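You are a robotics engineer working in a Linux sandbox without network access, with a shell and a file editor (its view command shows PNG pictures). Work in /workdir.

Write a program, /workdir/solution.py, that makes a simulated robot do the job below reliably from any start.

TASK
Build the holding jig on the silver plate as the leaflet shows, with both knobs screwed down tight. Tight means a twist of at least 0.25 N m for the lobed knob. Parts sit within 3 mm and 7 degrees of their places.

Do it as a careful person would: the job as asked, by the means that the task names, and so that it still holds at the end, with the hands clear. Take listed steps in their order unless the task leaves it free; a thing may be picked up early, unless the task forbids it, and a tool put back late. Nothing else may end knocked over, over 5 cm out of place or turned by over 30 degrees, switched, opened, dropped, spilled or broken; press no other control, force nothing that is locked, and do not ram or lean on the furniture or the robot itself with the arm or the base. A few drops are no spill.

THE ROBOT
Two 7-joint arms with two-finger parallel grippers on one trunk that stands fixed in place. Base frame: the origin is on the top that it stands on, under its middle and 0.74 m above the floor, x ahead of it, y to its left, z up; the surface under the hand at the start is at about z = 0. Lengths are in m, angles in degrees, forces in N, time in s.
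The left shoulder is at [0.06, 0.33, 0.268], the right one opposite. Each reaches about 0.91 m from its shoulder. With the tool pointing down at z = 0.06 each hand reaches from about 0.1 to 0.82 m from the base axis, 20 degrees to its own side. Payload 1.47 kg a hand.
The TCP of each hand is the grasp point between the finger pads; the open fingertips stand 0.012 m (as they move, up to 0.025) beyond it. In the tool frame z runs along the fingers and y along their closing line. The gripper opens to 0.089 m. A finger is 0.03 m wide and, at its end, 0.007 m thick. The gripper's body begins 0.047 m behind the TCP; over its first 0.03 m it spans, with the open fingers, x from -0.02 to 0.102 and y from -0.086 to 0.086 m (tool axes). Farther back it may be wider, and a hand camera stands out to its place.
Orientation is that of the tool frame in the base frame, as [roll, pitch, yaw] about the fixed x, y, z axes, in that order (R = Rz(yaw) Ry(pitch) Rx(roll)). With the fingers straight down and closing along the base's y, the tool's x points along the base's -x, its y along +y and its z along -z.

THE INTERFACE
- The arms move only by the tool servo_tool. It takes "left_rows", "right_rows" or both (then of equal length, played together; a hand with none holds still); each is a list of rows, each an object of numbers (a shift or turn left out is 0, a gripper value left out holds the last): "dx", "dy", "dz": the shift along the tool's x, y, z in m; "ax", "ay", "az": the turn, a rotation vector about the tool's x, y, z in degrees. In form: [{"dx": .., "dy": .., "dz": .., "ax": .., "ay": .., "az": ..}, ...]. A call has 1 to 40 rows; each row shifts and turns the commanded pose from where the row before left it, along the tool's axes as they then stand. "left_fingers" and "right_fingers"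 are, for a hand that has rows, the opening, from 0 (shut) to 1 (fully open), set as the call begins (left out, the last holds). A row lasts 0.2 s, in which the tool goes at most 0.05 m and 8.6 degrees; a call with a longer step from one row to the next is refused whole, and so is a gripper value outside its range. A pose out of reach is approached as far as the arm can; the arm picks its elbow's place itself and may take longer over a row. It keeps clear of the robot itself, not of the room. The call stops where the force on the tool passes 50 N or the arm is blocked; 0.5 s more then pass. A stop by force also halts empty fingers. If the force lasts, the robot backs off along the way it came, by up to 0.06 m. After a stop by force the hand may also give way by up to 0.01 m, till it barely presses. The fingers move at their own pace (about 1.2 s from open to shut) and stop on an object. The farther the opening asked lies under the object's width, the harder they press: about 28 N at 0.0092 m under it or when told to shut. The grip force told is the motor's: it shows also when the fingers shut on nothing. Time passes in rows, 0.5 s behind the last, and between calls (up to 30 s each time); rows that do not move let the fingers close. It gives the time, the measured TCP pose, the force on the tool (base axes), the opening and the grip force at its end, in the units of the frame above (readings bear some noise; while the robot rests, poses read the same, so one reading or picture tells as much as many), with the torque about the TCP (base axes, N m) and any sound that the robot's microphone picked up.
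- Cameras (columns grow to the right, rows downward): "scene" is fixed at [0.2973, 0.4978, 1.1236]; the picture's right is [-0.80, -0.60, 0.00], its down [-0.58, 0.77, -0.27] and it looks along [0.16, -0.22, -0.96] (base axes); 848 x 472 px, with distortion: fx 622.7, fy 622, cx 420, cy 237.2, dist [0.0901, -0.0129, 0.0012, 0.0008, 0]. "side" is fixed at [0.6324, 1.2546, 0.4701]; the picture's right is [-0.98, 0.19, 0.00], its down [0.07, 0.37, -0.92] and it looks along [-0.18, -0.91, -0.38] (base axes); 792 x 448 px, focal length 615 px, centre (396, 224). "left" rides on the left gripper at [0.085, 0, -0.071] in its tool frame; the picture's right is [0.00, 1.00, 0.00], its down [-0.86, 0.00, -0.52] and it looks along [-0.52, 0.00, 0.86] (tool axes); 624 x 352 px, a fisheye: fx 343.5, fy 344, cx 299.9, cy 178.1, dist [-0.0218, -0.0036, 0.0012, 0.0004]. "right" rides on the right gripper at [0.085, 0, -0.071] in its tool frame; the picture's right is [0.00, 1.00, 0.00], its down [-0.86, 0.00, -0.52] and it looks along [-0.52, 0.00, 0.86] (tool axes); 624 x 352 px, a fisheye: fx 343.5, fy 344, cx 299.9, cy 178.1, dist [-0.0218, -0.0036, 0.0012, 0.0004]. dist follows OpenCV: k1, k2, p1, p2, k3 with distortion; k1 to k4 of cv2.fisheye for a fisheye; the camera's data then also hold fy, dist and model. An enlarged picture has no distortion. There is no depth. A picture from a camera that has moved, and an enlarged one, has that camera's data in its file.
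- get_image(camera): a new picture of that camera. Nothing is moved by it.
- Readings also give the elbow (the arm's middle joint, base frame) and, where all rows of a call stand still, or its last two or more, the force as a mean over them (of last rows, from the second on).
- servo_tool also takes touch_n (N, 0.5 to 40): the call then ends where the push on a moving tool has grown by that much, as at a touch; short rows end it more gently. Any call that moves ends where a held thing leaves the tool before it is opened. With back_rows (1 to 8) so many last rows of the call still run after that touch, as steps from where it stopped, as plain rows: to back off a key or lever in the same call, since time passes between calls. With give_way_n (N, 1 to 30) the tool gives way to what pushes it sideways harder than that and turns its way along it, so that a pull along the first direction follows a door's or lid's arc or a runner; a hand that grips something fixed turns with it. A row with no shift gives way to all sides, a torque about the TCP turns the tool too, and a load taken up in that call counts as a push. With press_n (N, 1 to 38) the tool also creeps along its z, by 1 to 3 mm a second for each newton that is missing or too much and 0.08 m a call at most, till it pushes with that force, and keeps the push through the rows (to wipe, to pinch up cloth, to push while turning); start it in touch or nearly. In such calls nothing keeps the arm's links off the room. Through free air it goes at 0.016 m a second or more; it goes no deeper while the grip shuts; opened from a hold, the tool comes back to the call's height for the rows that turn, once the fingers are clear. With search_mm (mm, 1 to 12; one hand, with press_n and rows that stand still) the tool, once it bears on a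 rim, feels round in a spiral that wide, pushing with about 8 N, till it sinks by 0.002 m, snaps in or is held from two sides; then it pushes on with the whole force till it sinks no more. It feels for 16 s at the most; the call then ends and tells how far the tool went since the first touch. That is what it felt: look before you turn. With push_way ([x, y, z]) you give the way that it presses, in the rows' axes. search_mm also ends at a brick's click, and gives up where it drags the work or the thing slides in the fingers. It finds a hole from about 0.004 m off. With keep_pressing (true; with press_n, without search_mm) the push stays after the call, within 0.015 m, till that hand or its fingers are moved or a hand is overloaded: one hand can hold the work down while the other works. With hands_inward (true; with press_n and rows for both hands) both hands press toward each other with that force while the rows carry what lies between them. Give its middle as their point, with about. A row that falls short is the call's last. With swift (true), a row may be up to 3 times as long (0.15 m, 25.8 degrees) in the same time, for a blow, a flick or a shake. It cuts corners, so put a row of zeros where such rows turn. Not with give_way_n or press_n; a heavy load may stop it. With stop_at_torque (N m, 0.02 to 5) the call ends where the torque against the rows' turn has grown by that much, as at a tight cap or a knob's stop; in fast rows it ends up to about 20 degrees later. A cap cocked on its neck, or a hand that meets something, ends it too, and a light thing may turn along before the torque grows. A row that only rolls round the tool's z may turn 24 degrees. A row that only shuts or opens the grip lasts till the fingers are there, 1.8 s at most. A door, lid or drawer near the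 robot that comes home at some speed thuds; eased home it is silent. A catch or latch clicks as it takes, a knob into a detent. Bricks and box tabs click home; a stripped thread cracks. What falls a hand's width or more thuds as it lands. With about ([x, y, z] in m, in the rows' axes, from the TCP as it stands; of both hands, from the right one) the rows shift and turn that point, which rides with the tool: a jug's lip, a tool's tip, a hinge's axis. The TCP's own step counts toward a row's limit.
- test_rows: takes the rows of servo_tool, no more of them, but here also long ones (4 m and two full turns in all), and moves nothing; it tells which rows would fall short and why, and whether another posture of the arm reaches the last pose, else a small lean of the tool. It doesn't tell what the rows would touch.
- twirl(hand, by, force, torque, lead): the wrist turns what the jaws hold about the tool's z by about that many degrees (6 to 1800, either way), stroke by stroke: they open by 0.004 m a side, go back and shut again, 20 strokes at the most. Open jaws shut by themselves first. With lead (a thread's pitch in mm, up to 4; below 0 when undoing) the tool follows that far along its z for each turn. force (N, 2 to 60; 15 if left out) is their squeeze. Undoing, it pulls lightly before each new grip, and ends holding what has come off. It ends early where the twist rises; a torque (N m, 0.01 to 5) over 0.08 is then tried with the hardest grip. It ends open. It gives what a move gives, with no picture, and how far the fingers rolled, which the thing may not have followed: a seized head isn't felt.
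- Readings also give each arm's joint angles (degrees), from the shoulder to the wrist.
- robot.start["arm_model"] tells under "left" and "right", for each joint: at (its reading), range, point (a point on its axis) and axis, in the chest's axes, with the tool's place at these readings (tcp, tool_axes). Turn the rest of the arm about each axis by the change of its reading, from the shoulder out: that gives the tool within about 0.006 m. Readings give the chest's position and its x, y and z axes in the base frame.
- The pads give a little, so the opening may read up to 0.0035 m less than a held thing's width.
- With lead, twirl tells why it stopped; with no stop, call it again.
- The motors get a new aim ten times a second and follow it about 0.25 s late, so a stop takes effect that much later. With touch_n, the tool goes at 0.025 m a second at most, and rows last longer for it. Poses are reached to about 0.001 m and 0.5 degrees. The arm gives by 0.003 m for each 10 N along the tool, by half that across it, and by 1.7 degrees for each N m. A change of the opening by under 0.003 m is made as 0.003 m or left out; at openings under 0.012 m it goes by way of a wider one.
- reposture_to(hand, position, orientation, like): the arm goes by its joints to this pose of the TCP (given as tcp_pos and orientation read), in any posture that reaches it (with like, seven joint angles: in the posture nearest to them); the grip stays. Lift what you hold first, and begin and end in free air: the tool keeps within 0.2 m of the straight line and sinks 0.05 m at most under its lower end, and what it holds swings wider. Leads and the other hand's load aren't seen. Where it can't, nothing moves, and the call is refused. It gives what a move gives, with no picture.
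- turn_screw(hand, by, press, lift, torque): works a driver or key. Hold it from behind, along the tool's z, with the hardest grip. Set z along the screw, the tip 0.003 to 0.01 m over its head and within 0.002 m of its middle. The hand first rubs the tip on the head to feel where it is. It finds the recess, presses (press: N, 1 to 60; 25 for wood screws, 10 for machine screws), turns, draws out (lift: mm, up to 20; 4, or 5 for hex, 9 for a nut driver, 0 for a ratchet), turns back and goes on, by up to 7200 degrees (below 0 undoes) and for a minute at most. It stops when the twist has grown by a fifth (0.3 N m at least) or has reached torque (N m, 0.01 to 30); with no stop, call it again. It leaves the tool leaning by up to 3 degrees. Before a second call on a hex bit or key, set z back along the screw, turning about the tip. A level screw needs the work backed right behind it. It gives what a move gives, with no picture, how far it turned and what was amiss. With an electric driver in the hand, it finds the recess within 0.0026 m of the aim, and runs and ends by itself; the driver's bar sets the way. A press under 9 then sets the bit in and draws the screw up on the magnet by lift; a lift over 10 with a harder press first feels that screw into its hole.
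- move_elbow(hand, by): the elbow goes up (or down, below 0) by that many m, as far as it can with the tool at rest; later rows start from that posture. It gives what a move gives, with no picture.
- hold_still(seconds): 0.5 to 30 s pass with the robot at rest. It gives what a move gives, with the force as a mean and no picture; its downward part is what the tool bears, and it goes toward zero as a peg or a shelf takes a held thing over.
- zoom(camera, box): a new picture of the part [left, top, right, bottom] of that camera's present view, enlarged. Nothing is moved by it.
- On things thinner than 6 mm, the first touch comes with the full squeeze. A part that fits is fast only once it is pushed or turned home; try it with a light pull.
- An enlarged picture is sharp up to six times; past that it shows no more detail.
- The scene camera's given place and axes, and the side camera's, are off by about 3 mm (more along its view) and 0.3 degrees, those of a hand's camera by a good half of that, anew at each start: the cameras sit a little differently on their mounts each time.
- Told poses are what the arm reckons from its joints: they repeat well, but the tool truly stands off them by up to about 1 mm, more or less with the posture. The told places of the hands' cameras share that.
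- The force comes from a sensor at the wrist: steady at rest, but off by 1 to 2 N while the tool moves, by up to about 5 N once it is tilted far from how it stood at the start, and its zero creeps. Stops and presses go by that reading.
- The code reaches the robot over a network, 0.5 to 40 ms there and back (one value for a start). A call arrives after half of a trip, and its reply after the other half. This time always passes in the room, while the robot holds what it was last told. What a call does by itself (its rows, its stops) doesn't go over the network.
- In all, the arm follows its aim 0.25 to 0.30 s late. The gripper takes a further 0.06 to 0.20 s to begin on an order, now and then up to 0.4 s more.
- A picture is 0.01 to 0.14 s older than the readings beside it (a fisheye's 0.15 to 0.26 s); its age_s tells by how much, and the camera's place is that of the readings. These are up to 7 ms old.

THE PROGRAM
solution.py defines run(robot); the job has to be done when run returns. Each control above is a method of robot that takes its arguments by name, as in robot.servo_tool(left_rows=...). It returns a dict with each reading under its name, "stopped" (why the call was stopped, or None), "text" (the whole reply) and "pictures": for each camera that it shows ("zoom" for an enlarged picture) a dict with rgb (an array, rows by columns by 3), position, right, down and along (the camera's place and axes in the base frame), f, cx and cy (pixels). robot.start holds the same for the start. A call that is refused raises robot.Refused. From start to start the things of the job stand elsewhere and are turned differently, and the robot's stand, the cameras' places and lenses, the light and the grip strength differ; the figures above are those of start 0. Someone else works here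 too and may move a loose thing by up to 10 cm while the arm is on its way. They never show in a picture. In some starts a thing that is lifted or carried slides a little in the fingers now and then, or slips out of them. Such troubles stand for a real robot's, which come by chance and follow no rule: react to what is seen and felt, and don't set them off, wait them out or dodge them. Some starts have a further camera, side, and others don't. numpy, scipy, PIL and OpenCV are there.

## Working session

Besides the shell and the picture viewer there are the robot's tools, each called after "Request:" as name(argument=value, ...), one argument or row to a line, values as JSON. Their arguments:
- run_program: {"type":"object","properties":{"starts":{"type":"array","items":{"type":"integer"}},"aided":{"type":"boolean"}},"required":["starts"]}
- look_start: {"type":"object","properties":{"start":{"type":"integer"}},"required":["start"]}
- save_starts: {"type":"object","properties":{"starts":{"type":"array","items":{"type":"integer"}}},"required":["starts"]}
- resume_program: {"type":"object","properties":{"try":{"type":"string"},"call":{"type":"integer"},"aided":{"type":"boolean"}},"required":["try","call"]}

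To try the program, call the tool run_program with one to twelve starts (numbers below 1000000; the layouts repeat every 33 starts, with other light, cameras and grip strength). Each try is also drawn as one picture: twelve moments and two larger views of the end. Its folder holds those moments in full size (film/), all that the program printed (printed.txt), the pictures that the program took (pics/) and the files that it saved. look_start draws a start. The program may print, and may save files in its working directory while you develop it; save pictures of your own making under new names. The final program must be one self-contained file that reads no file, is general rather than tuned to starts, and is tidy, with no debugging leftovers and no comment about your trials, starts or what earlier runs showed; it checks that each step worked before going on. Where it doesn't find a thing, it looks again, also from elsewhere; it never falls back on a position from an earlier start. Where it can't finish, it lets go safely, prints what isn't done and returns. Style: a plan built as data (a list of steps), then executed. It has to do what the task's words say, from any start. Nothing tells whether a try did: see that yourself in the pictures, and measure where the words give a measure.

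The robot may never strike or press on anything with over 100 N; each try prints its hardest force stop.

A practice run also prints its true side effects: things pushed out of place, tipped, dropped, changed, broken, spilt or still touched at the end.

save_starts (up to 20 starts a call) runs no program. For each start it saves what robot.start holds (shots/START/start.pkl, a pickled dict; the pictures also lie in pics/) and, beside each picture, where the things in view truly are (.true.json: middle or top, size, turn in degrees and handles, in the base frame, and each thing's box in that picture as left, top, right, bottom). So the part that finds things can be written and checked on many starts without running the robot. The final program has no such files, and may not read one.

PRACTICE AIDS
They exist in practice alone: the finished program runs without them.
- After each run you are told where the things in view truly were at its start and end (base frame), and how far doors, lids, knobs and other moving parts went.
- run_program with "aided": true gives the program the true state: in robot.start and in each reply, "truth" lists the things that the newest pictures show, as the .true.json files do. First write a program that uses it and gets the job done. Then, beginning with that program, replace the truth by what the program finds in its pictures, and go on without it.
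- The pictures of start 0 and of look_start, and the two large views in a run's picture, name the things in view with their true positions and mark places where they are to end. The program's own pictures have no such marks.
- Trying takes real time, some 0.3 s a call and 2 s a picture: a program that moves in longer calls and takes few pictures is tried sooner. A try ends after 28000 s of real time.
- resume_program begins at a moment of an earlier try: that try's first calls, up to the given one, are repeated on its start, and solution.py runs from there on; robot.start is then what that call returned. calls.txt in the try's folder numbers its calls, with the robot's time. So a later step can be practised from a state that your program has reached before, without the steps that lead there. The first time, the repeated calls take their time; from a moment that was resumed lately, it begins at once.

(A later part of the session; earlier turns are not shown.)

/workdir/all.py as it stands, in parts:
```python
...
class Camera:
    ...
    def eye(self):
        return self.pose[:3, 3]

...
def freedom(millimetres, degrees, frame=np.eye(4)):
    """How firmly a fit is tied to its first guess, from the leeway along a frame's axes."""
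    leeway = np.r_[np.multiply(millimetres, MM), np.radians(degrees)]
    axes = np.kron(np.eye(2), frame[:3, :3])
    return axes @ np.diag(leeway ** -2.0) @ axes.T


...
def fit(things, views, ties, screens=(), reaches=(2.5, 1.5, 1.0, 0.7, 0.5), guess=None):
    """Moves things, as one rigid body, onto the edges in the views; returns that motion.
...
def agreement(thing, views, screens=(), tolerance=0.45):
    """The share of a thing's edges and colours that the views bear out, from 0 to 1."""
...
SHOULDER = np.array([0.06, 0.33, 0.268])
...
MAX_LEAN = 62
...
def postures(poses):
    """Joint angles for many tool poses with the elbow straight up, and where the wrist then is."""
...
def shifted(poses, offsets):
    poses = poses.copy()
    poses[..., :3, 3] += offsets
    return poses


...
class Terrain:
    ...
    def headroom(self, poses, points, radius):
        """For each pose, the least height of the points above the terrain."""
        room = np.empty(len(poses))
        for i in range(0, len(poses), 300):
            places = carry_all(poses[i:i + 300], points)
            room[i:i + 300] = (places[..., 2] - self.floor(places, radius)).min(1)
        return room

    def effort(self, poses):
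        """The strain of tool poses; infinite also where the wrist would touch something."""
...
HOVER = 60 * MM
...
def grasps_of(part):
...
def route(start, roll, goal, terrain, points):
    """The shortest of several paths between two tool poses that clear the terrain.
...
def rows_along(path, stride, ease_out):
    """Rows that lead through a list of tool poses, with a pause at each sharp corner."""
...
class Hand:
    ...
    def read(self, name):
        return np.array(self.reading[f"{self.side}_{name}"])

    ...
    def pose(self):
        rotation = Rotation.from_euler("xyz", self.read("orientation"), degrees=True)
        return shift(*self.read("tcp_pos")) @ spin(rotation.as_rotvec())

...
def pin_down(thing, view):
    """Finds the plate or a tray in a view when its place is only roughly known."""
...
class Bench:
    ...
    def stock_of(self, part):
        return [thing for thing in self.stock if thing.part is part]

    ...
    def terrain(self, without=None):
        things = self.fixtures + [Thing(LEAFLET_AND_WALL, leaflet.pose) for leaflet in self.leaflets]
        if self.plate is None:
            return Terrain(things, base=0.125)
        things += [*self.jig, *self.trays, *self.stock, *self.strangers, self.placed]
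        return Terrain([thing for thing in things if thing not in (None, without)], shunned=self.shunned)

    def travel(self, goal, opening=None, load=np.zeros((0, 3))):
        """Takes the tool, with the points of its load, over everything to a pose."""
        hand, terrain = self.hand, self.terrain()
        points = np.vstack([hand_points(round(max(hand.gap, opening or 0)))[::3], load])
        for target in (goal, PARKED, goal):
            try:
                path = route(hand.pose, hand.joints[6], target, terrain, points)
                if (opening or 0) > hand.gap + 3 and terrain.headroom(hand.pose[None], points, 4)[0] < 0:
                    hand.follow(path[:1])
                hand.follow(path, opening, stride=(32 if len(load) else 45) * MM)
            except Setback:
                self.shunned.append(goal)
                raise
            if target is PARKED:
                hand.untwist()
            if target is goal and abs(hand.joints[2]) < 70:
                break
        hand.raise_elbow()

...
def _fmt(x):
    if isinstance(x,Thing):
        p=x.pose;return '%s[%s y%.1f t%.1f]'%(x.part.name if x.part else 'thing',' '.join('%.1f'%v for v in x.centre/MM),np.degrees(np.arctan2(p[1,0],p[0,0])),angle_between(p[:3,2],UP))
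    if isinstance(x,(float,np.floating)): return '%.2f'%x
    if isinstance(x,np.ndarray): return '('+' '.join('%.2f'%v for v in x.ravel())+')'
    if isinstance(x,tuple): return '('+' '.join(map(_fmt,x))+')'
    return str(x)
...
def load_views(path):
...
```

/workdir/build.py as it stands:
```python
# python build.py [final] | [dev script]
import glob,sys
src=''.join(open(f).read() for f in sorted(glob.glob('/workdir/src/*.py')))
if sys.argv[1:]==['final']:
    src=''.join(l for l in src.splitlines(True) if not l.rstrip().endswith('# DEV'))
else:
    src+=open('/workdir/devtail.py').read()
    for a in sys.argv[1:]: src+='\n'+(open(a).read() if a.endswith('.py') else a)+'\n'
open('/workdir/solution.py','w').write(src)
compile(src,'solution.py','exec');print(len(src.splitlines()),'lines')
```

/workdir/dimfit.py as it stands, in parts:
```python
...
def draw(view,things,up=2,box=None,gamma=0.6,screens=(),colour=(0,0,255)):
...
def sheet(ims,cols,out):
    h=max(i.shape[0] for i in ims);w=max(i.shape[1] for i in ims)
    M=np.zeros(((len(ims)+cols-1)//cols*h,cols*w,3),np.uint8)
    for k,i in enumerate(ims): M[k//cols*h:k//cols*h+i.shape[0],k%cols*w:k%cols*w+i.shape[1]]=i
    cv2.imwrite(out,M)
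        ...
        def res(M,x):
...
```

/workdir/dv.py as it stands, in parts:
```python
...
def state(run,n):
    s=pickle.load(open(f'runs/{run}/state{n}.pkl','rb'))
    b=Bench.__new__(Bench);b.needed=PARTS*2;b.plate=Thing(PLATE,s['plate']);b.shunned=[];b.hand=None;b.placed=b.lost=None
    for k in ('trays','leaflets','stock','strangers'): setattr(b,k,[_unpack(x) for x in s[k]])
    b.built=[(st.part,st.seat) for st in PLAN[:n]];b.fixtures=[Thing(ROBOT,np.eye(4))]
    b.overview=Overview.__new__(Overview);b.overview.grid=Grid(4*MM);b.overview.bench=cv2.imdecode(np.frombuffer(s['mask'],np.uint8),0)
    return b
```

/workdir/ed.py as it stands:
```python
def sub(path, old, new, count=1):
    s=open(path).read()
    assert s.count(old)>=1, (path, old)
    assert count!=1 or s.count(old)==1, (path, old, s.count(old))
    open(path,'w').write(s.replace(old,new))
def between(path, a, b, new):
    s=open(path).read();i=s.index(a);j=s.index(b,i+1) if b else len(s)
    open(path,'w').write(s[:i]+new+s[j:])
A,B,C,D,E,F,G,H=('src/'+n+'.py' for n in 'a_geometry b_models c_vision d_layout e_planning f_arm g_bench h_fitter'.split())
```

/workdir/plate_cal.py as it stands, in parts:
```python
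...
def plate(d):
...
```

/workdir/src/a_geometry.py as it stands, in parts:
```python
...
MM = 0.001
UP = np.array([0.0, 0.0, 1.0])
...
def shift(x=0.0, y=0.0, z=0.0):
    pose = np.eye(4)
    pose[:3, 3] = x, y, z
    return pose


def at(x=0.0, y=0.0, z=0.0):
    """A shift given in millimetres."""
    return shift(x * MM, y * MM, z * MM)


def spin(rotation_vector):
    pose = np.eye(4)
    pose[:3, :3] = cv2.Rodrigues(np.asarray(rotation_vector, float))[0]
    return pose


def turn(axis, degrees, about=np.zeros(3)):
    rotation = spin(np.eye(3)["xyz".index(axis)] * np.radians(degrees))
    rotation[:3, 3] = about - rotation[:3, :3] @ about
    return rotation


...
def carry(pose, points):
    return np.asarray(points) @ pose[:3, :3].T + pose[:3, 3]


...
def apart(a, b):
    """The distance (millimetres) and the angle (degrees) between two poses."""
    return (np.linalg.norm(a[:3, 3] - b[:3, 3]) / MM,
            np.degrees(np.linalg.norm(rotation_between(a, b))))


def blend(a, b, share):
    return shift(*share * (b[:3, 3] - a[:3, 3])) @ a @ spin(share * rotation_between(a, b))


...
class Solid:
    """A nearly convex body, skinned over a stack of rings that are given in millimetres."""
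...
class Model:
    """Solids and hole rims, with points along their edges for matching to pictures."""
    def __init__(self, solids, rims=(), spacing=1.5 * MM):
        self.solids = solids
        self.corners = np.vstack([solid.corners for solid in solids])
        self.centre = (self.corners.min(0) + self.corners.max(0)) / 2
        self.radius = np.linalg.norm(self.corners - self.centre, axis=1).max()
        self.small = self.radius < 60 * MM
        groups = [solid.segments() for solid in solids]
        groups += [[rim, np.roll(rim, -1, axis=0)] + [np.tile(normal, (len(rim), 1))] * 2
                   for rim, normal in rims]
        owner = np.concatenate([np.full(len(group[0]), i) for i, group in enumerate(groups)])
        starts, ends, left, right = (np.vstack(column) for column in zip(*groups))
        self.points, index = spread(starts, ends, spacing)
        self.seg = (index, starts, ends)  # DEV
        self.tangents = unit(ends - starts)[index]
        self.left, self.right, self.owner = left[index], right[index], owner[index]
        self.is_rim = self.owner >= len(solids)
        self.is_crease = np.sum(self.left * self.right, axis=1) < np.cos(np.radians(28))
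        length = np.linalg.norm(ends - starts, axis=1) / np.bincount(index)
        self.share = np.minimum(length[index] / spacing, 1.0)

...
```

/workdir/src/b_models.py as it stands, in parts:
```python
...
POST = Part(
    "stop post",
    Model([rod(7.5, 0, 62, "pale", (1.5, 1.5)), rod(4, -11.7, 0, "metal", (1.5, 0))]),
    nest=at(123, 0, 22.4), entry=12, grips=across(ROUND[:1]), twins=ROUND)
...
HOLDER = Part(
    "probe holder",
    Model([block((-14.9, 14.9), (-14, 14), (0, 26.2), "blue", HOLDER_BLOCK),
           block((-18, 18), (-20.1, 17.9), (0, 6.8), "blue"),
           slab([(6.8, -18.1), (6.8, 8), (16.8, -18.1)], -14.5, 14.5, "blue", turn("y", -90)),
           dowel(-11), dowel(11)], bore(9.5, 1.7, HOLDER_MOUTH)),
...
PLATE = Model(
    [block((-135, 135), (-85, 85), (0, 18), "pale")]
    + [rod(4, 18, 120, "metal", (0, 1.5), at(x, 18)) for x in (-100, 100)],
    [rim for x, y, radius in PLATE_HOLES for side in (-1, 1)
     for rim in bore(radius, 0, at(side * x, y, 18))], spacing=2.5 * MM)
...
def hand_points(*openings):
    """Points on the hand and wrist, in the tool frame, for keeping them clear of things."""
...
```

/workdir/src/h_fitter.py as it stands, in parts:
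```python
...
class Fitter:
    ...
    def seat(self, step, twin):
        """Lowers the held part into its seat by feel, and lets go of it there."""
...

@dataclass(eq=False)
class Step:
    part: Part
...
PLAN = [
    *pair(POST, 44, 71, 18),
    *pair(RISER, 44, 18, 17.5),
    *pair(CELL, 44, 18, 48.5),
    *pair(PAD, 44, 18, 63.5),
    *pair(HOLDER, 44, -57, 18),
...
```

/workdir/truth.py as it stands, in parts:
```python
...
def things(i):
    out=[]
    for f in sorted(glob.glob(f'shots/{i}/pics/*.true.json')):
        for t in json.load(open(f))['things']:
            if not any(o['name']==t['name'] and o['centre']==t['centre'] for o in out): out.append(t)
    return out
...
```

View /workdir/runs/015_start45/film.png

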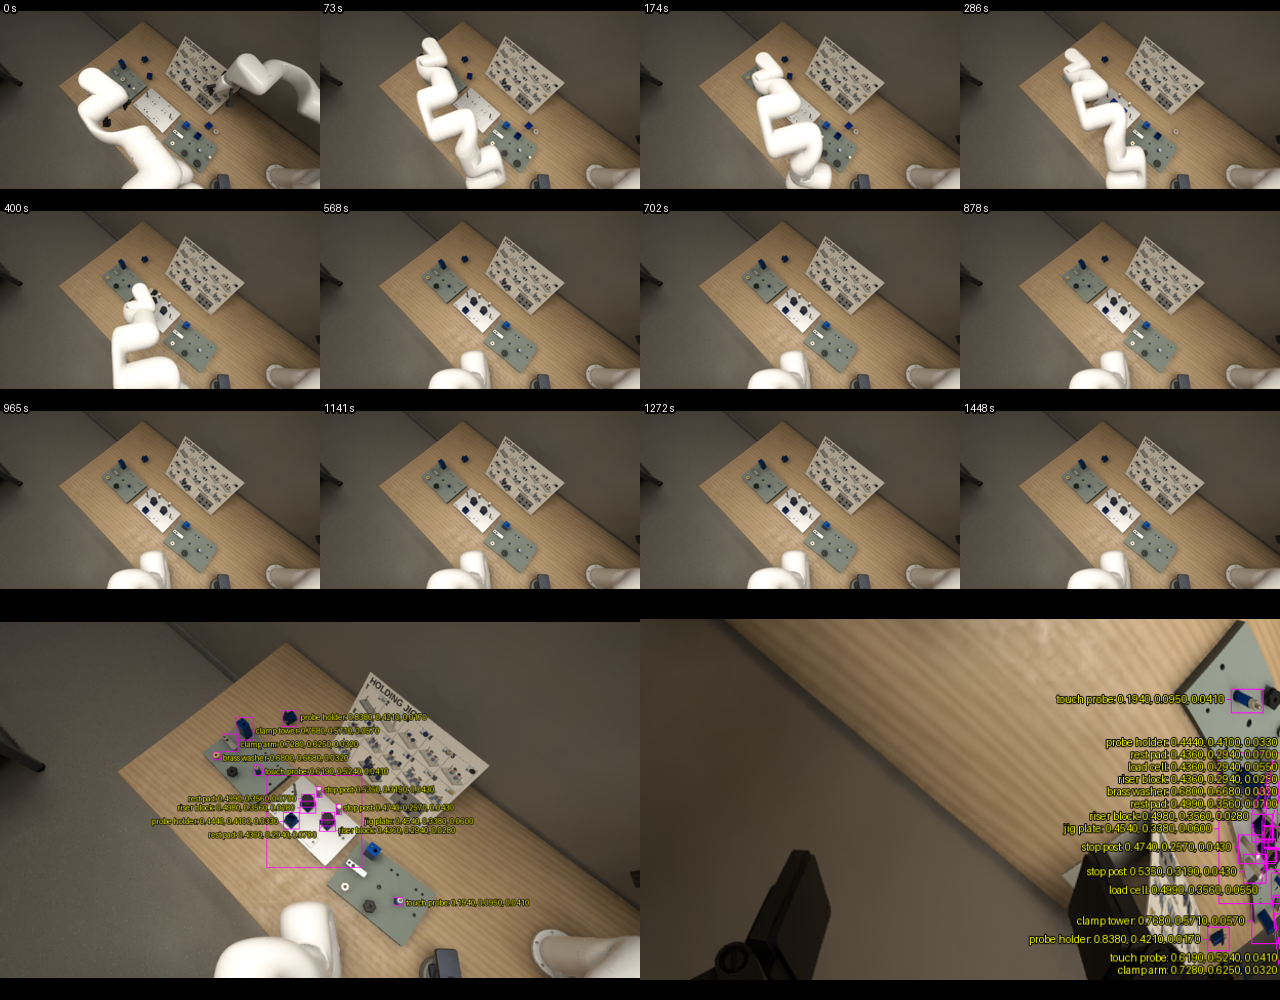

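```bash
cd /workdir && cat > t.py <<'E'
exec(open('dv.py').read())
b=state('015_start45',9);step=PLAN[9]
th=b.stock_of(HOLDER)[0];print(_fmt(th));print(th.pose)
g=grasps_of(HOLDER);ter=b.terrain(without=th)
tools=th.pose@g.poses
lean=np.degrees(np.arccos(np.clip(-tools[:,2,2],-1,1)))
ok=(lean<MAX_LEAN)&(np.abs(tools[:,2,1])<0.5)
print(len(tools),ok.sum())
j,w=postures(tools[ok]);span=np.linalg.norm(w-SHOULDER,axis=1)
e0=ter.effort(tools[ok]);e1=ter.effort(shifted(tools[ok],HOVER*UP))
room=np.array([ter.headroom(t[None],hand_points(int(wd),int(o)),2)[0] for t,wd,o in zip(tools[ok],g.widths[ok],g.openings[ok])])
rows=sorted(zip(span,lean[ok],e0,e1,room/MM,g.widths[ok],j[:,6],j[:,5]))
seen=set()
for r in rows:
    k=(round(r[1]),r[5],round(r[6]/10))
    if k in seen: continue
    seen.add(k);print(np.array(r).round(3))
E
python t.py | head -70
```

```text
probe holder[832.6 420.7 15.8 y33.3 t110.1]
[[ 0.84  0.2   0.51  0.82]
 [ 0.55 -0.28 -0.79  0.43]
 [-0.01  0.94 -0.34  0.02]
 [ 0.    0.    0.    1.  ]]
6158 990
[   0.64   49.86    3.      2.6   -25.34   36.   -102.75   64.9 ]
[  0.64  49.86   3.     2.6  -97.75  36.    77.25  64.9 ]
[  0.64  59.86    inf   2.53 -96.59  36.    70.71  68.19]
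[   0.64   59.86     inf    2.58  -41.23   36.   -109.29   68.19]
[  0.64  39.86    inf    inf -83.51  36.    85.52  63.83]
[  0.64  39.86    inf    inf -11.65  36.   -94.48  63.83]
[  0.65  29.86    inf    inf  14.84  36.   -82.52  69.97]
[  0.65  29.86    inf    inf -54.89  36.    97.48  69.97]
[  0.66  19.87    inf    inf  23.95  36.   -75.62  72.73]
[  0.66  19.87    inf    inf -24.39  36.   104.38  72.73]
[  0.67  19.87    inf    inf  31.44  36.   -74.57  73.01]
[  0.67  19.87    inf    inf  20.73  36.   105.43  73.01]
[  0.68   9.87    inf    inf  31.59  36.   110.47  76.57]
[  0.68   9.87    inf    inf  31.59  36.   -69.53  76.57]
[  0.7    0.54    inf    inf   8.64  36.   115.62  78.82]
[  0.7    0.54    inf    inf   8.64  36.   -64.38  78.82]
[  0.72  10.15    inf    inf   7.33  36.   -60.17  83.91]
[  0.72  10.15    inf    inf   7.33  36.   119.83  83.91]
[  0.73  10.15    inf    inf  -3.54  30.   121.56  83.31]
[  0.73  10.15    inf    inf  -3.54  30.   -58.44  83.31]
[   0.74   20.15     inf     inf -658.68   36.    123.09   89.37]
[   0.74   20.15     inf     inf -658.68   36.    -56.91   89.37]
[   0.76   20.15     inf     inf -871.81   30.    -55.26   89.1 ]
[   0.76   20.15     inf     inf -715.69   30.    124.74   89.1 ]
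[   0.77   30.14     inf     inf -735.05   36.    125.47   95.12]
[   0.77   30.14     inf     inf -735.05   36.    -54.53   95.12]
[   0.78   30.14     inf     inf -788.95   30.    127.06   95.05]
[   0.78   30.14     inf     inf -906.24   30.    -52.94   95.05]
[   0.79   40.14     inf     inf -808.85   36.    -52.99  100.94]
[   0.79   40.14     inf     inf -808.85   36.    127.01  100.94]
[   0.81   40.14     inf     inf -820.63   30.    128.59  101.02]
[   0.81   40.14     inf     inf -940.81   30.    -51.41  101.02]
[   0.81   50.14     inf     inf -842.99   36.    127.76  106.71]
[   0.81   50.14     inf     inf -842.99   36.    -52.24  106.71]
[   0.83   50.14     inf     inf -900.76   30.    129.35  106.91]
[   0.83   50.14     inf     inf -960.99   30.    -50.65  106.91]
[   0.84   60.14     inf     inf -879.34   36.    127.74  112.36]
[   0.84   60.14     inf     inf -879.34   36.    -52.26  112.36]
[   0.85   60.14     inf     inf -894.34   30.    127.86  114.24]
[   0.85   60.14     inf     inf -955.66   30.    -52.14  114.24]
```

```bash
cd /workdir && sed -n '/STEP 0/,/STEP 2/p' runs/015_start46/log.txt | cut -c1-170; grep -n "^def \|^    \"\"\"" dimfit.py | sed -n 1,30p; sed -n '/^def yaw/,$p' dimfit.py | head -60
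```

```text
86 #11 === STEP 0 left stop post
86 #11 choose stop post[613.5 472.1 47.6 y-127.5 t0.0] 3.02 grasp (-0.00 0.00 55.48) 0.00 15
93 #12 track stop post[614.8 472.4 47.7 y-140.4 t0.1] 0.59 (1.35 2.05)
98 #12 grip 14.90 15 (0.20 0.19 -0.32) (-0.10 -0.10 0.10)
105 #13 sight (0.34 -0.26 0.02)
105 #13 hold 0.63 (-0.24 -0.44 -0.23) 0.53 slid 0.65 (-0.85 -0.52 0.42) 0.34
107 #13 felt 12.45
109 #13 pushed 1 12.15 (0.10 -0.50 0.70) (-1.14 -0.95)
118 #13 pushed 0 0.87 (0.30 -0.20 0.50) (-5.50 -4.99)
120 #13 pressed 0.96 (0.00 -0.10 0.60)
123 #14 sight (0.06 0.08 -0.00)
123 #14 measure 0.40 (-0.15 2.01 0.01) 2.72 0.40
127 #15 sight (-0.70 -0.50 -0.22)
127 #15 measure 0.19 (-0.34 -0.14 1.11) 0.10 0.21
130 #16 sight (0.03 0.03 -0.00)
130 #16 measure 0.39 (-0.06 1.79 0.01) 0.16 0.39
130 #16 SETBACK stop post the stop post is not in its seat
138 #16 follow 3.22 0.22
139 #16 sites (502.31 216.16 0.00) (574.79 238.20 18.00) (597.63 347.88 18.00) (357.94 -40.99 0.00) (213.42 -96.90 0.00) (497.28 247.37 20.00)
146 #16 follow 2.43 0.25
151 #18 identify 2 stop post[494.9 250.8 44.6 y-153.5 t0.3] 0.60
151 #18 identify 2 stop post[494.9 250.8 44.6 y-153.5 t0.3] 0.60
151 #18 identify 2 stop post[494.9 250.8 44.6 y-153.5 t0.3] 0.60
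158 #19 identify 3 stop post[495.7 248.6 43.2 y-109.0 t0.2] 0.53
158 #19 identify 3 stop post[495.7 248.6 43.2 y-109.0 t0.2] 0.53
158 #19 identify 3 stop post[495.7 248.6 43.2 y-109.0 t0.2] 0.53
158 #19 sites (502.31 216.16 0.00) (574.79 238.20 18.00) (597.63 347.88 18.00) (357.94 -40.99 0.00) (213.42 -96.90 0.00) (497.28 247.37 20.00)
171 #21 identify 2 None 0
171 #21 identify 2 stop post[586.1 197.8 28.2 y-18.1 t86.2] 0.34
171 #21 identify 2 stop post[612.3 239.9 48.5 y-90.5 t132.2] 0.35
177 #22 identify 3 stop post[611.8 240.8 48.8 y175.4 t133.1] 0.25
177 #22 identify 3 stop post[640.2 205.3 9.5 y133.4 t89.9] 0.41
177 #22 identify 3 stop post[640.2 205.3 9.5 y133.4 t89.9] 0.41
177 #22 sites (502.31 216.16 0.00) (574.79 238.20 18.00) (597.63 347.88 18.00) (357.94 -40.99 0.00) (213.42 -96.90 0.00) (497.28 247.37 20.00)
188 #24 identify 2 None 0
188 #24 identify 2 stop post[604.9 356.6 25.5 y-124.4 t89.5] 0.36
188 #24 identify 2 stop post[604.9 356.6 25.5 y-124.4 t89.5] 0.36
194 #25 identify 3 stop post[602.4 354.4 22.1 y48.8 t91.4] 0.41
194 #25 identify 3 stop post[602.4 354.4 22.1 y48.8 t91.4] 0.41
194 #25 identify 3 stop post[602.4 354.4 22.1 y48.8 t91.4] 0.41
194 #25 sites (502.31 216.16 0.00) (574.79 238.20 18.00) (597.63 347.88 18.00) (357.94 -40.99 0.00) (213.42 -96.90 0.00) (497.28 247.37 20.00)
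206 #25 follow 2.83 0.22
210 #27 identify 2 None 0
210 #27 identify 2 stop post[370.6 -65.6 38.0 y4.6 t0.2] 0.25
210 #27 identify 2 stop post[370.6 -65.6 38.0 y4.6 t0.2] 0.25
210 #27 sites (502.31 216.16 0.00) (574.79 238.20 18.00) (597.63 347.88 18.00) (357.94 -40.99 0.00) (213.42 -96.90 0.00) (497.28 247.37 20.00)
220 #29 identify 2 None 0
220 #29 identify 2 stop post[247.3 -102.8 7.5 y-45.3 t90.0] 0.23
220 #29 identify 2 stop post[243.1 -111.0 17.7 y-44.1 t71.8] 0.23
220 #29 sites (502.31 216.16 0.00) (574.79 238.20 18.00) (597.63 347.88 18.00) (357.94 -40.99 0.00) (213.42 -96.90 0.00) (497.28 247.37 20.00)
227 #29 follow 1.55 0.19
231 #31 identify 2 stop post[495.5 248.8 43.2 y-136.2 t0.0] 0.71
231 #31 identify 2 stop post[495.5 248.8 43.2 y-136.2 t0.0] 0.71
231 #31 identify 2 stop post[495.5 248.8 43.2 y-136.2 t0.0] 0.71
238 #32 identify 3 stop post[495.6 248.8 43.2 y99.1 t0.1] 0.65
238 #32 identify 3 stop post[495.6 248.8 43.2 y99.1 t0.1] 0.65
238 #32 identify 3 stop post[495.6 248.8 43.2 y99.1 t0.1] 0.65
238 #32 sites (504.21 211.31 0.00) (574.79 238.20 18.00) (597.63 347.88 18.00) (357.94 -40.99 0.00) (213.42 -96.90 0.00) (497.28 247.37 20.00)
238 #32 choose stop post[495.6 248.8 43.2 y99.1 t0.1] 3.02 grasp (-0.00 0.00 55.48) 0.00 15
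249 #33 track stop post[495.7 248.8 43.3 y-171.0 t0.1] 0.49 (0.19 0.05)
254 #33 grip 14.90 15 (-0.19 -0.20 -0.34) (0.00 0.20 0.00)
259 #34 sight (2.74 0.47 -0.07)
259 #34 sight (3.51 0.53 -0.03)
259 #34 sight (0.07 -0.04 0.06)
259 #34 hold 0.64 (-0.20 -0.14 -0.09) 0.55 slid 0.68 (-0.80 -0.34 0.54) 0.32
262 #34 felt 0.29
264 #34 pressed 0.49 (-0.60 0.00 0.60)
268 #35 sight (0.07 0.05 -0.00)
268 #35 measure 0.74 (-0.08 -0.26 0.01) 0.19 0.74
268 #35 === STEP 1 right stop post
268 #35 choose stop post[143.3 59.4 47.5 y-137.6 t0.0] 3.55 grasp (-0.00 0.00 55.48) 0.00 15
273 #36 track stop post[143.4 59.0 47.6 y147.7 t0.1] 0.77 (0.47 0.39)
278 #36 grip 14.90 15 (-0.02 0.24 0.06) (0.10 0.00 0.10)
286 #37 sight (-0.26 -0.03 0.37)
286 #37 hold 0.60 (0.02 -0.05 0.08) 0.32 slid 0.62 (-3.81 -0.07 3.77) 2.89
289 #37 felt 0.12
291 #37 pressed 0.12 (0.00 0.20 0.30)
294 #38 sight (-0.08 0.10 -0.08)
294 #38 measure 0.57 (0.31 -0.11 0.52) 0.12 0.57
294 #38 === STEP 2 left riser block
6:def tip(gap): return 0.012+np.sqrt(.055**2-(.035465-(.0888-gap)/2)**2)-.042
7:def fing(gap): return fingers(round(gap*1e3))
8:def yaw(T): return np.degrees(np.arctan2(T[1,0],T[0,0]))
9:def toolpose(s):
11:def draw(view,things,up=2,box=None,gamma=0.6,screens=(),colour=(0,0,255)):
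24:def sheet(ims,cols,out):
29:def P6(x): return nudge(np.eye(4),np.zeros(3),np.r_[np.asarray(x[:3])*MM,np.radians(x[3:])])
30:def bundle(build,D,free,obs,nuis,reaches=(1.5,1,.7,.5,.4),verbose=True,dprior=2.0):
31:    """obs: list of (view, posefn(x)->pose of model relative to the view's given camera); nuis: sigma vector"""
60:def seen_by(v,X): 
def yaw(T): return np.degrees(np.arctan2(T[1,0],T[0,0]))
def toolpose(s):
    T=shift(*s['tcp']);T[:3,:3]=s['R'];return T
def draw(view,things,up=2,box=None,gamma=0.6,screens=(),colour=(0,0,255)):
    im=(255*(view.picture['rgb'][...,::-1]/255.)**gamma).astype(np.uint8)
    if box is None:
        P=np.vstack([view.project(carry(t.pose,t.model.corners)) for t in things]);c=(P.min(0)+P.max(0))/2;h=(P.max(0)-P.min(0)).max()/2*1.15
        box=(c[0]-h,c[1]-h,c[0]+h,c[1]+h)
    size=up if up>20 else int((box[2]-box[0])*up);k=size/(box[2]-box[0])
    M=np.array([[k,0,(0.5-box[0])*k-0.5],[0,k,(0.5-box[1])*k-0.5]])
    im=cv2.warpAffine(im,M,(size,int((box[3]-box[1])*k)),flags=cv2.INTER_CUBIC)
    for t in things:
        e=visible_edges(t.model,t.pose,view,[o for o in things if o is not t]+list(screens))
        for p,o,w in zip((e.pixels-box[:2])*k-0.5,e.outline,e.weights):
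            cv2.circle(im,(int(p[0]*16),int(p[1]*16)),14,colour if o else (0,255,0),-1,cv2.LINE_AA,4)
    return im
def sheet(ims,cols,out):
    h=max(i.shape[0] for i in ims);w=max(i.shape[1] for i in ims)
    M=np.zeros(((len(ims)+cols-1)//cols*h,cols*w,3),np.uint8)
    for k,i in enumerate(ims): M[k//cols*h:k//cols*h+i.shape[0],k%cols*w:k%cols*w+i.shape[1]]=i
    cv2.imwrite(out,M)
def P6(x): return nudge(np.eye(4),np.zeros(3),np.r_[np.asarray(x[:3])*MM,np.radians(x[3:])])
def bundle(build,D,free,obs,nuis,reaches=(1.5,1,.7,.5,.4),verbose=True,dprior=2.0):
    """obs: list of (view, posefn(x)->pose of model relative to the view's given camera); nuis: sigma vector"""
    D=dict(D);D0=dict(D);x=np.zeros(len(nuis));nuis=np.array(nuis,float)
    for reach in reaches:
        M=build(D);meas=[]
        for v,fn in obs:
            e=visible_edges(M,fn(x),v);off,cl=find_edges(v,e,reach*MM)
            meas.append((M.seg[0][e.index],e.pixels+off[:,None]*e.normals,e.weights*cl,v.pixels_per_metre(e.points.mean(0))*MM if len(off) else 1))
        def res(M,x):
            out=[]
            for (v,fn),(k,pix,w,dens) in zip(obs,meas):
                T=fn(x);a=carry(T,M.seg[1][k]);b=carry(T,M.seg[2][k])
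                if v.picture.get('model')=='fisheye':
                    ts=np.linspace(0,1,21);c=v.project(a[:,None]+ts[None,:,None]*(b-a)[:,None]);j=np.linalg.norm((c[:,1:]+c[:,:-1])/2-pix[:,None],axis=2).argmin(1);r=np.arange(len(j));a,b=c[r,j],c[r,j+1]
                else: a,b=v.project(a),v.project(b)
                t=unit(b-a);out.append(((pix-a)[:,0]*t[:,1]-(pix-a)[:,1]*t[:,0])/dens)
            return np.concatenate(out)
        w=np.concatenate([m[2] for m in meas]);r0=res(M,x);J=[]
        for k in free: J.append((res(build({**D,k:D[k]+.02}),x)-r0)/.02)
        for i in range(len(x)):
            y=x.copy();y[i]+=.01;J.append((res(M,y)-r0)/.01)
        J=np.array(J).T;pr=np.r_[np.full(len(free),dprior),nuis]**-2.;cur=np.r_[[D[k]-D0[k] for k in free],x];st=np.zeros(len(cur))
        for it in range(8):
            W=w/(1+((r0+J@st)/(.35*reach))**2)**2/.3**2
            H=J.T*W@J+np.diag(pr);st=np.linalg.solve(H,-J.T*W@r0-pr*cur)
        for k,s in zip(free,st):D[k]+=s
        x=x+st[len(free):]
    sd=np.sqrt(np.diag(np.linalg.inv(H)))
    if verbose: print(' '.join(f'{k}={D[k]:.2f}({s:.2f})' for k,s in zip(free,sd)),'rms %.3f'%np.sqrt(np.sum(W*(r0+J@st)**2)/W.sum()))
    return D,x
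def seen_by(v,X): 
    "motion of the world that stands for camera error X (in camera axes)"
    return v.pose@inverse(X)@inverse(v.pose)
```

```bash
cd /workdir && sed -n 1,12p runs/015_start46/log.txt | cut -c1-200; cat > t.py <<'E'
exec(open('dv.py').read())
V=load_views('runs/015_start46')
for i in (0,1,2,3,4,11,12,13,14,15,16,18,33,34,35,37):
    v=V[i];tr=v.truth
    p=[t for t in tr if 'plate' in t['name']] if tr else None
    print(i,v.t,p[0] if p else None,_fmt(v.things[0]) if v.things else '')
ims=[]
for i in (13,14,15,16,34,35):
    v=V[i];ims.append(draw(v,[v.things[0],POST.at(v.things[0].pose@PLAN[0].seat)],up=520,box=np.array([0,0,*v.size])))
sheet(ims,3,'v/a.png')
E
python t.py; grep -n "search_mm" runs/015_start46/moves.txt | cut -c1-700
```

```text
10 #-1 locate [0.69, 0.31]
10 #-1 locate [0.26, 0.36]
10 #-1 locate [0.94, 0.71]
10 #-1 locate [0.47, 0.49]
20 #-1 follow 2.67 0.22
20 #0 calibrate -130 0.80
24 #1 calibrate -45 0.79
28 #2 calibrate 45 0.85
32 #3 calibrate 130 0.77
32 #3 mount (0.48 0.43 -1.72) (-0.02 -0.07 -0.01) rest 0.28 thing[501.4 329.8 60.0 y139.7 t0.0]
32 #3 locate [0.41, 0.58]
32 #3 locate [0.35, 0.54]
0 20.0 {'name': 'jig plate', 'centre': [0.501, 0.33, 0.06], 'size': [0.27, 0.17, 0.12], 'yaw': 140.0, 'tilt': 0, 'foot_top_z': [0.0, 0.12]} 
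1 24.0 {'name': 'jig plate', 'centre': [0.501, 0.33, 0.06], 'size': [0.27, 0.17, 0.12], 'yaw': 140.0, 'tilt': 0, 'foot_top_z': [0.0, 0.12]} 
2 28.2 {'name': 'jig plate', 'centre': [0.501, 0.33, 0.06], 'size': [0.27, 0.17, 0.12], 'yaw': 140.0, 'tilt': 0, 'foot_top_z': [0.0, 0.12]} 
3 32.3 {'name': 'jig plate', 'centre': [0.501, 0.33, 0.06], 'size': [0.27, 0.17, 0.12], 'yaw': 140.0, 'tilt': 0, 'foot_top_z': [0.0, 0.12]} 
4 37.6 {'name': 'jig plate', 'centre': [0.501, 0.33, 0.06], 'size': [0.27, 0.17, 0.12], 'yaw': 140.0, 'tilt': 0, 'foot_top_z': [0.0, 0.12]} thing[501.8 330.3 60.0 y139.8 t0.0]
11 85.5 {'name': 'jig plate', 'centre': [0.501, 0.33, 0.06], 'size': [0.27, 0.17, 0.12], 'yaw': 140.0, 'tilt': 0, 'foot_top_z': [0.0, 0.12]} thing[501.8 330.3 60.0 y139.8 t0.0]
12 93.4 {'name': 'jig plate', 'centre': [0.505, 0.332, 0.06], 'size': [0.27, 0.17, 0.12], 'yaw': 141.0, 'tilt': 0, 'foot_top_z': [0.0, 0.12]} thing[501.8 330.3 60.0 y139.8 t0.0]
13 104.7 {'name': 'jig plate', 'centre': [0.505, 0.332, 0.06], 'size': [0.27, 0.17, 0.12], 'yaw': 141.0, 'tilt': 0, 'foot_top_z': [0.0, 0.12]} thing[501.8 330.3 60.0 y139.8 t0.0]
14 123.0 {'name': 'jig plate', 'centre': [0.505, 0.332, 0.06], 'size': [0.27, 0.17, 0.12], 'yaw': 141.0, 'tilt': 0, 'foot_top_z': [0.0, 0.12]} thing[501.8 330.3 60.0 y139.8 t0.0]
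15 126.6 {'name': 'jig plate', 'centre': [0.505, 0.332, 0.06], 'size': [0.27, 0.17, 0.12], 'yaw': 141.0, 'tilt': 0, 'foot_top_z': [0.0, 0.12]} thing[501.8 330.3 60.0 y139.8 t0.0]
16 130.2 {'name': 'jig plate', 'centre': [0.505, 0.332, 0.06], 'size': [0.27, 0.17, 0.12], 'yaw': 141.0, 'tilt': 0, 'foot_top_z': [0.0, 0.12]} thing[501.8 330.3 60.0 y139.8 t0.0]
18 151.4 {'name': 'jig plate', 'centre': [0.505, 0.332, 0.06], 'size': [0.27, 0.17, 0.12], 'yaw': 141.0, 'tilt': 0, 'foot_top_z': [0.0, 0.12]} thing[501.8 330.3 60.0 y139.8 t0.0]
33 249.3 {'name': 'jig plate', 'centre': [0.505, 0.332, 0.06], 'size': [0.27, 0.17, 0.12], 'yaw': 141.0, 'tilt': 0, 'foot_top_z': [0.0, 0.12]} thing[501.8 330.3 60.0 y139.8 t0.0]
34 258.8 {'name': 'jig plate', 'centre': [0.505, 0.332, 0.06], 'size': [0.27, 0.17, 0.12], 'yaw': 141.0, 'tilt': 0, 'foot_top_z': [0.0, 0.12]} thing[501.8 330.3 60.0 y139.8 t0.0]
35 267.9 {'name': 'jig plate', 'centre': [0.505, 0.332, 0.06], 'size': [0.27, 0.17, 0.12], 'yaw': 141.0, 'tilt': 0, 'foot_top_z': [0.0, 0.12]} thing[505.8 331.7 60.0 y141.3 t0.0]
37 285.7 {'name': 'jig plate', 'centre': [0.505, 0.332, 0.06], 'size': [0.27, 0.17, 0.12], 'yaw': 141.0, 'tilt': 0, 'foot_top_z': [0.0, 0.12]} thing[505.8 331.7 60.0 y141.3 t0.0]
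26:116.5 servo_tool {'left_rows': 2, 'press_n': 12, 'push_way': [-0.0, -0.0, 1.0], 'search_mm': 3} -> [0.4955, 0.2472, 0.0738] F[-0.5, 0.2, 1.6] M[0.02, 0.04, -0.01] gap14.9 q[-2, 9, 13, 135, -4, 36, -26] left joints allow a turn about the tool's z of: [150.0, -210.0] | the left tool went since the first touch: [0.0043, 0.0004, -0.0114] | stopped in row 2 (left hand): it sank and bears again, or is held from two sides; the commanded pose is now the measured one
177:578.4 servo_tool {'left_rows': 2, 'press_n': 12, 'push_way': [-0.01, 0.0, 1.0], 'search_mm': 3} -> [0.5064, 0.4048, 0.0537] F[-0.9, -0.1, 0.5] M[-0.03, -0.06, 0.0] gap30.0 q[15, 15, -24, 132, 10, 34, 35] left joints allow a turn about the tool's z of: [220.0, -170.0] | the left tool went since the first touch: [-0.0009, 0.0001, -0.0087] | stopped in row 2 (left hand): it sank and bears again, or is held from two sides; the commanded pose is now the measured one
245:754.6 servo_tool {'left_rows': 2, 'press_n': 12, 'push_way': [0.51, -0.0, 0.86], 'search_mm': 3} -> [0.4336, 0.3653, 0.1167] F[0.0, 0.4, 0.9] M[0.04, 0.07, 0.03] gap18.0 q[63, 21, -61, 124, -1, 70, -39] left joints allow a turn about the tool's z of: [140.0, -260.0] | the left tool went since the first touch: [-0.0041, 0.0016, -0.0287] | stopped in row 2 (left hand): it sank and bears again, or is held from two sides; the commanded pose is now the measured one
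```

View /workdir/v/a.png

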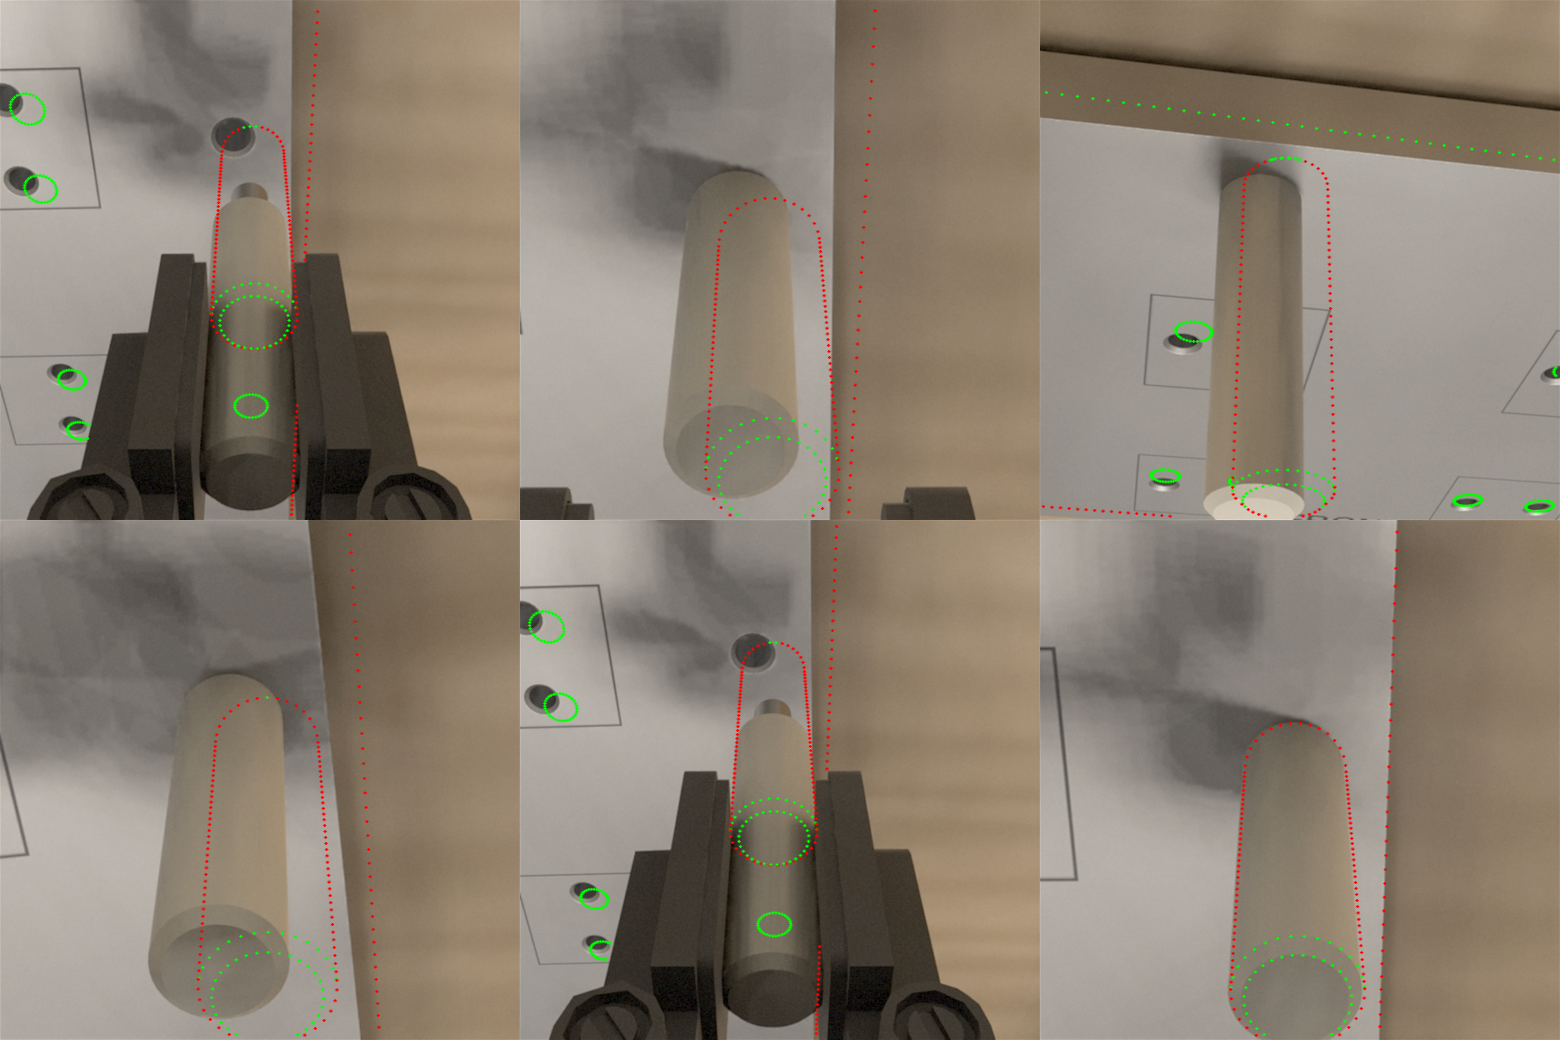

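```bash
cd /workdir && awk '$1>78 && $1<101' runs/015_start46/moves.txt | cut -c1-230; cat > t.py <<'E'
exec(open('dv.py').read())
import itertools
# which things moved between consecutive views though the program did not handle them
for run in sorted(glob.glob('runs/01[345]_start*')):
    try: f=open(run+'/views.pkl','rb')
    except OSError: continue
    last={};out=[]
    i=-1
    while True:
        try: r=pickle.load(f)
        except EOFError: break
        i+=1
        for t in r['truth'] or []:
            if any(k in t['name'] for k in('plate','tray','leaflet')):
                c=np.array(t['centre']);key=t['name']
                prev=[p for p in last.get(key,[]) if np.linalg.norm(p[0]-c)<0.15]
                if prev:
                    d=np.linalg.norm(prev[0][0]-c)
                    if d>0.0018 or abs(prev[0][1]-t['yaw'])>1.1: out.append((i,round(r['t']),key,round(d*1e3,1),t['yaw']-prev[0][1]))
                    last[key]=[p for p in last[key] if p is not prev[0]]
                last.setdefault(key,[]).append((c,t['yaw']))
    print(run,out)
E
python t.py
```

```text
82.5 servo_tool {'left_rows': 10, 'left_fingers': 1.0} -> [0.2849, -0.0815, 0.1145] F[0.1, 0.1, 0.0] M[0.01, 0.03, 0.0] gap88.8 q[25, 19, 32, 116, 7, 59, 52] left joints allow a turn about the tool's z of: [270.0, -130.0]
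85.5 servo_tool {'left_rows': 11, 'left_fingers': 1.0} -> [0.2547, -0.0311, 0.1121] F[0.0, -0.3, -0.2] M[0.07, 0.0, -0.01] gap88.8 q[25, -5, 31, 145, 35, 35, 88] left joints allow a turn about the tool's z of: [260.0, -90.0]
93.4 servo_tool {'left_rows': 18, 'left_fingers': 0.28} -> [0.613, 0.4725, 0.1376] F[-0.1, -0.1, 0.3] M[0.02, -0.01, 0.0] gap24.8 q[-12, 24, -3, 100, 2, 56, 22] left joints allow a turn about the tool's z of: [230.0, -180.0]
96.9 servo_tool {'left_rows': 14, 'touch_n': 6} -> [0.6146, 0.4725, 0.0777] F[0.1, 0.0, 0.2] M[0.0, 0.02, 0.0] gap24.8 q[-11, 30, -3, 102, 2, 48, 23] left joints allow a turn about the tool's z of: [230.0, -180.0]
98.4 servo_tool {'left_rows': 2, 'left_fingers': 0.0} -> [0.6146, 0.4725, 0.0777] F[-0.1, -0.1, 0.1] M[0.02, -0.01, 0.0] gap14.9 q[-11, 30, -3, 102, 2, 48, 23] left joints allow a turn about the tool's z of: [230.0, -180.0]
100.4 servo_tool {'left_rows': 7} -> [0.6147, 0.4726, 0.1132] F[-0.1, -0.1, -0.3] M[0.03, -0.01, 0.0] gap14.9 q[-11, 26, -4, 101, 2, 53, 24] left joints allow a turn about the tool's z of: [230.0, -180.0]
runs/013_start33 []
runs/013_start41 []
runs/013_start43 []
runs/014_start34 []
runs/014_start36 []
runs/014_start38 []
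runs/014_start40 []
runs/014_start46 []
runs/014_start49 [(35, 462, 'jig plate', np.float64(4.0), 1.0)]
runs/015_start33 []
runs/015_start34 []
runs/015_start35 []
runs/015_start36 []
runs/015_start37 []
runs/015_start38 []
runs/015_start39 []
runs/015_start40 []
runs/015_start42 []
runs/015_start44 []
runs/015_start45 []
runs/015_start46 [(12, 93, 'jig plate', np.float64(4.5), 1.0)]
```

```bash
cd /workdir && grep -n "93.4\|85.5" runs/015_start46/calls.txt | cut -c1-300; cat > t.py <<'E'
exec(open('dv.py').read())
V=load_views('runs/015_start46');b=state('015_start46',0)
start,goal=V[11].tool,V[12].tool
pts=hand_points(89)[::3];ter=b.terrain()
path=route(start,88,goal,ter,pts)
print(np.array([p[:3,3] for p in path]).round(3)[::2])
rows=rows_along([start,*path],45*MM,True);print(len(rows))
P=[start]
for r in rows:
    if r: P.append(P[-1]@shift(r['dx'],r['dy'],r['dz'])@spin(np.radians([r['ax'],r['ay'],r['az']])))
fine=np.array([blend(a,c,s) for a,c in zip(P,P[1:]) for s in np.arange(0,1,.1)])
for o in (89,60,25):
    r=ter.headroom(fine,hand_points(o),2)/MM;print(o,r.min(),fine[r.argmin()][:3,3])
print(carry(b.plate.pose,np.array([[100,18,120],[-100,18,120]])*MM))
E
python t.py
```

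```text
30:30 85.5 s servo_tool
31:31 85.5 s zoom
32:32 93.4 s servo_tool
33:33 93.4 s zoom
193:193 461.7 s servo_tool
[[ 0.26 -0.03  0.11]
 [ 0.27 -0.02  0.12]
 [ 0.28 -0.01  0.12]
 [ 0.29  0.    0.12]
 [ 0.3   0.01  0.12]
 [ 0.31  0.02  0.12]
 [ 0.32  0.03  0.12]
 [ 0.34  0.03  0.12]
 [ 0.35  0.04  0.12]
 [ 0.37  0.05  0.12]
 [ 0.38  0.06  0.13]
 [ 0.4   0.07  0.13]
 [ 0.41  0.08  0.13]
 [ 0.42  0.09  0.13]
 [ 0.44  0.1   0.13]
 [ 0.45  0.11  0.13]
 [ 0.46  0.13  0.13]
 [ 0.47  0.14  0.13]
 [ 0.49  0.15  0.13]
 [ 0.5   0.17  0.13]
 [ 0.51  0.19  0.13]
 [ 0.52  0.2   0.13]
 [ 0.53  0.22  0.13]
 [ 0.54  0.24  0.14]
 [ 0.54  0.26  0.15]
 [ 0.55  0.28  0.15]
 [ 0.56  0.29  0.15]
 [ 0.56  0.31  0.15]
 [ 0.57  0.33  0.14]
 [ 0.57  0.35  0.14]
 [ 0.58  0.38  0.14]
 [ 0.59  0.4   0.14]
 [ 0.6   0.42  0.14]
 [ 0.6   0.45  0.14]
 [ 0.61  0.47  0.14]]
18
89 38.86578232049942 [0.55 0.29 0.15]
60 8.557267487049103 [0.55 0.28 0.15]
25 -2.7673766016960144 [0.54 0.26 0.14]
[[0.41 0.38 0.12]
 [0.57 0.25 0.12]]
```

```bash
cd /workdir && cat > e1.py <<'E'
from ed import *
sub(G,'''        points = np.vstack([hand_points(round(max(hand.gap, opening or 0)))[::3], load])
''','''        openings = np.linspace(hand.gap, hand.gap if opening is None else opening, 3)
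        points = np.vstack([hand_points(*set(map(round, openings)))[::3], load])
''')
sub(G,'''                if (opening or 0) > hand.gap + 3 and terrain''','''                if np.ptp(openings) > 3 and terrain''')
sub(A,'''        self.solids = solids
        self.corners''','''        self.solids, self.rims = solids, rims
        self.corners''')
sub(A,'''@dataclass(eq=False)
class Thing:''','''def assembly(members):
    """One model made of several, each given with its pose."""
    solids = [Solid(solid.rings / MM, solid.colour, pose)
              for model, pose in members for solid in model.solids]
    rims = [(carry(pose, rim), pose[:3, :3] @ normal)
            for model, pose in members for rim, normal in model.rims]
    return Model(solids, rims, 2.5 * MM)


@dataclass(eq=False)
class Thing:''')
E
python e1.py && cat > t.py <<'E'
exec(open('dv.py').read())
import re
from multiprocessing import Pool
def job(run):
    V=load_views(run);out=[];step=0;seen=set()
    rng=np.random.default_rng(1)
    for l in open(run+'/log.txt'):
        if '=== STEP' in l: step=int(l.split()[4])
        if ' sight ' in l:
            i=int(l.split()[1][1:])
            if i in seen: continue
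            seen.add(i);v=V[i];plate=v.things[0];st=PLAN[step]
            held=v.gap<st.part.model.radius*2e3 and abs(v.gap-round(v.gap))<2 and np.linalg.norm((v.tool[:3,3]-(plate.pose@st.seat)[:3,3])[:2])<0.2 and (i+1) and v.gap<41 and 'x'
            jig=assembly([(PLATE,np.eye(4))]+[(s.part.model,s.seat) for s in PLAN[:step]])
            kind='?' 
            out.append((run,i,step,v,plate,jig))
    L=open(run+'/log.txt').read().splitlines();res=[]
    for run,i,step,v,plate,jig in out[::3]:
        st=PLAN[step];held=any(f'#{i} hold' in l for l in L)
        v.screens.append(st.part.at(plate.pose@st.seat@at(z=(st.part.entry+20)*held)))
        def local(pose):
            m=fit([Thing(jig,pose)],[v],freedom((1.5,1.5,.5),(.1,.1,.4)),(),(3,2,1.5,1,.7,.5));return agreement(Thing(jig,m@pose),[v]),m@pose
        t=time.time();s0,p0=local(plate.pose);t0=time.time()-t
        a=rng.uniform(0,6.28);d=rng.uniform(4,16)*MM;bad=shift(d*np.cos(a),d*np.sin(a))@plate.pose@turn('z',rng.uniform(-2,2))
        s1,p1=local(bad);t=time.time();s2,p2=pin_down(Thing(jig,bad),v);t2=time.time()-t
        err=lambda p:np.linalg.norm((p@st.seat)[:2,3]-(p0@st.seat)[:2,3])/MM
        res.append((int(run[-2:]),i,step,held,s0,s1,err(p1),s2,err(p2),apart(p2,p0)[1],t0,t2))
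    return res
with Pool(6) as p: R=np.array(sum(p.map(job,[f'runs/015_start{k}' for k in (33,35,37,39,42,44)]),[]))
np.save('r.npy',R);print(R[np.argsort(R[:,2])])
E
nproc; python t.py
```

```text
2
Still running in the background as job /tmp/bash_jobs.1000/4b98be3aaa4f (pid 5362).
```

```bash
ps aux | grep t.py | head; free -m; uptime
```

```text
agent     5538  0.0  0.0   4320  2588 ?        S    14:17   0:00 grep t.py
               total        used        free      shared  buff/cache   available
Mem:            3984        3504         569          13          70         480
Swap:              0           0           0
 14:17:52 up  4:03,  0 users,  load average: 0.00, 0.04, 0.24
```

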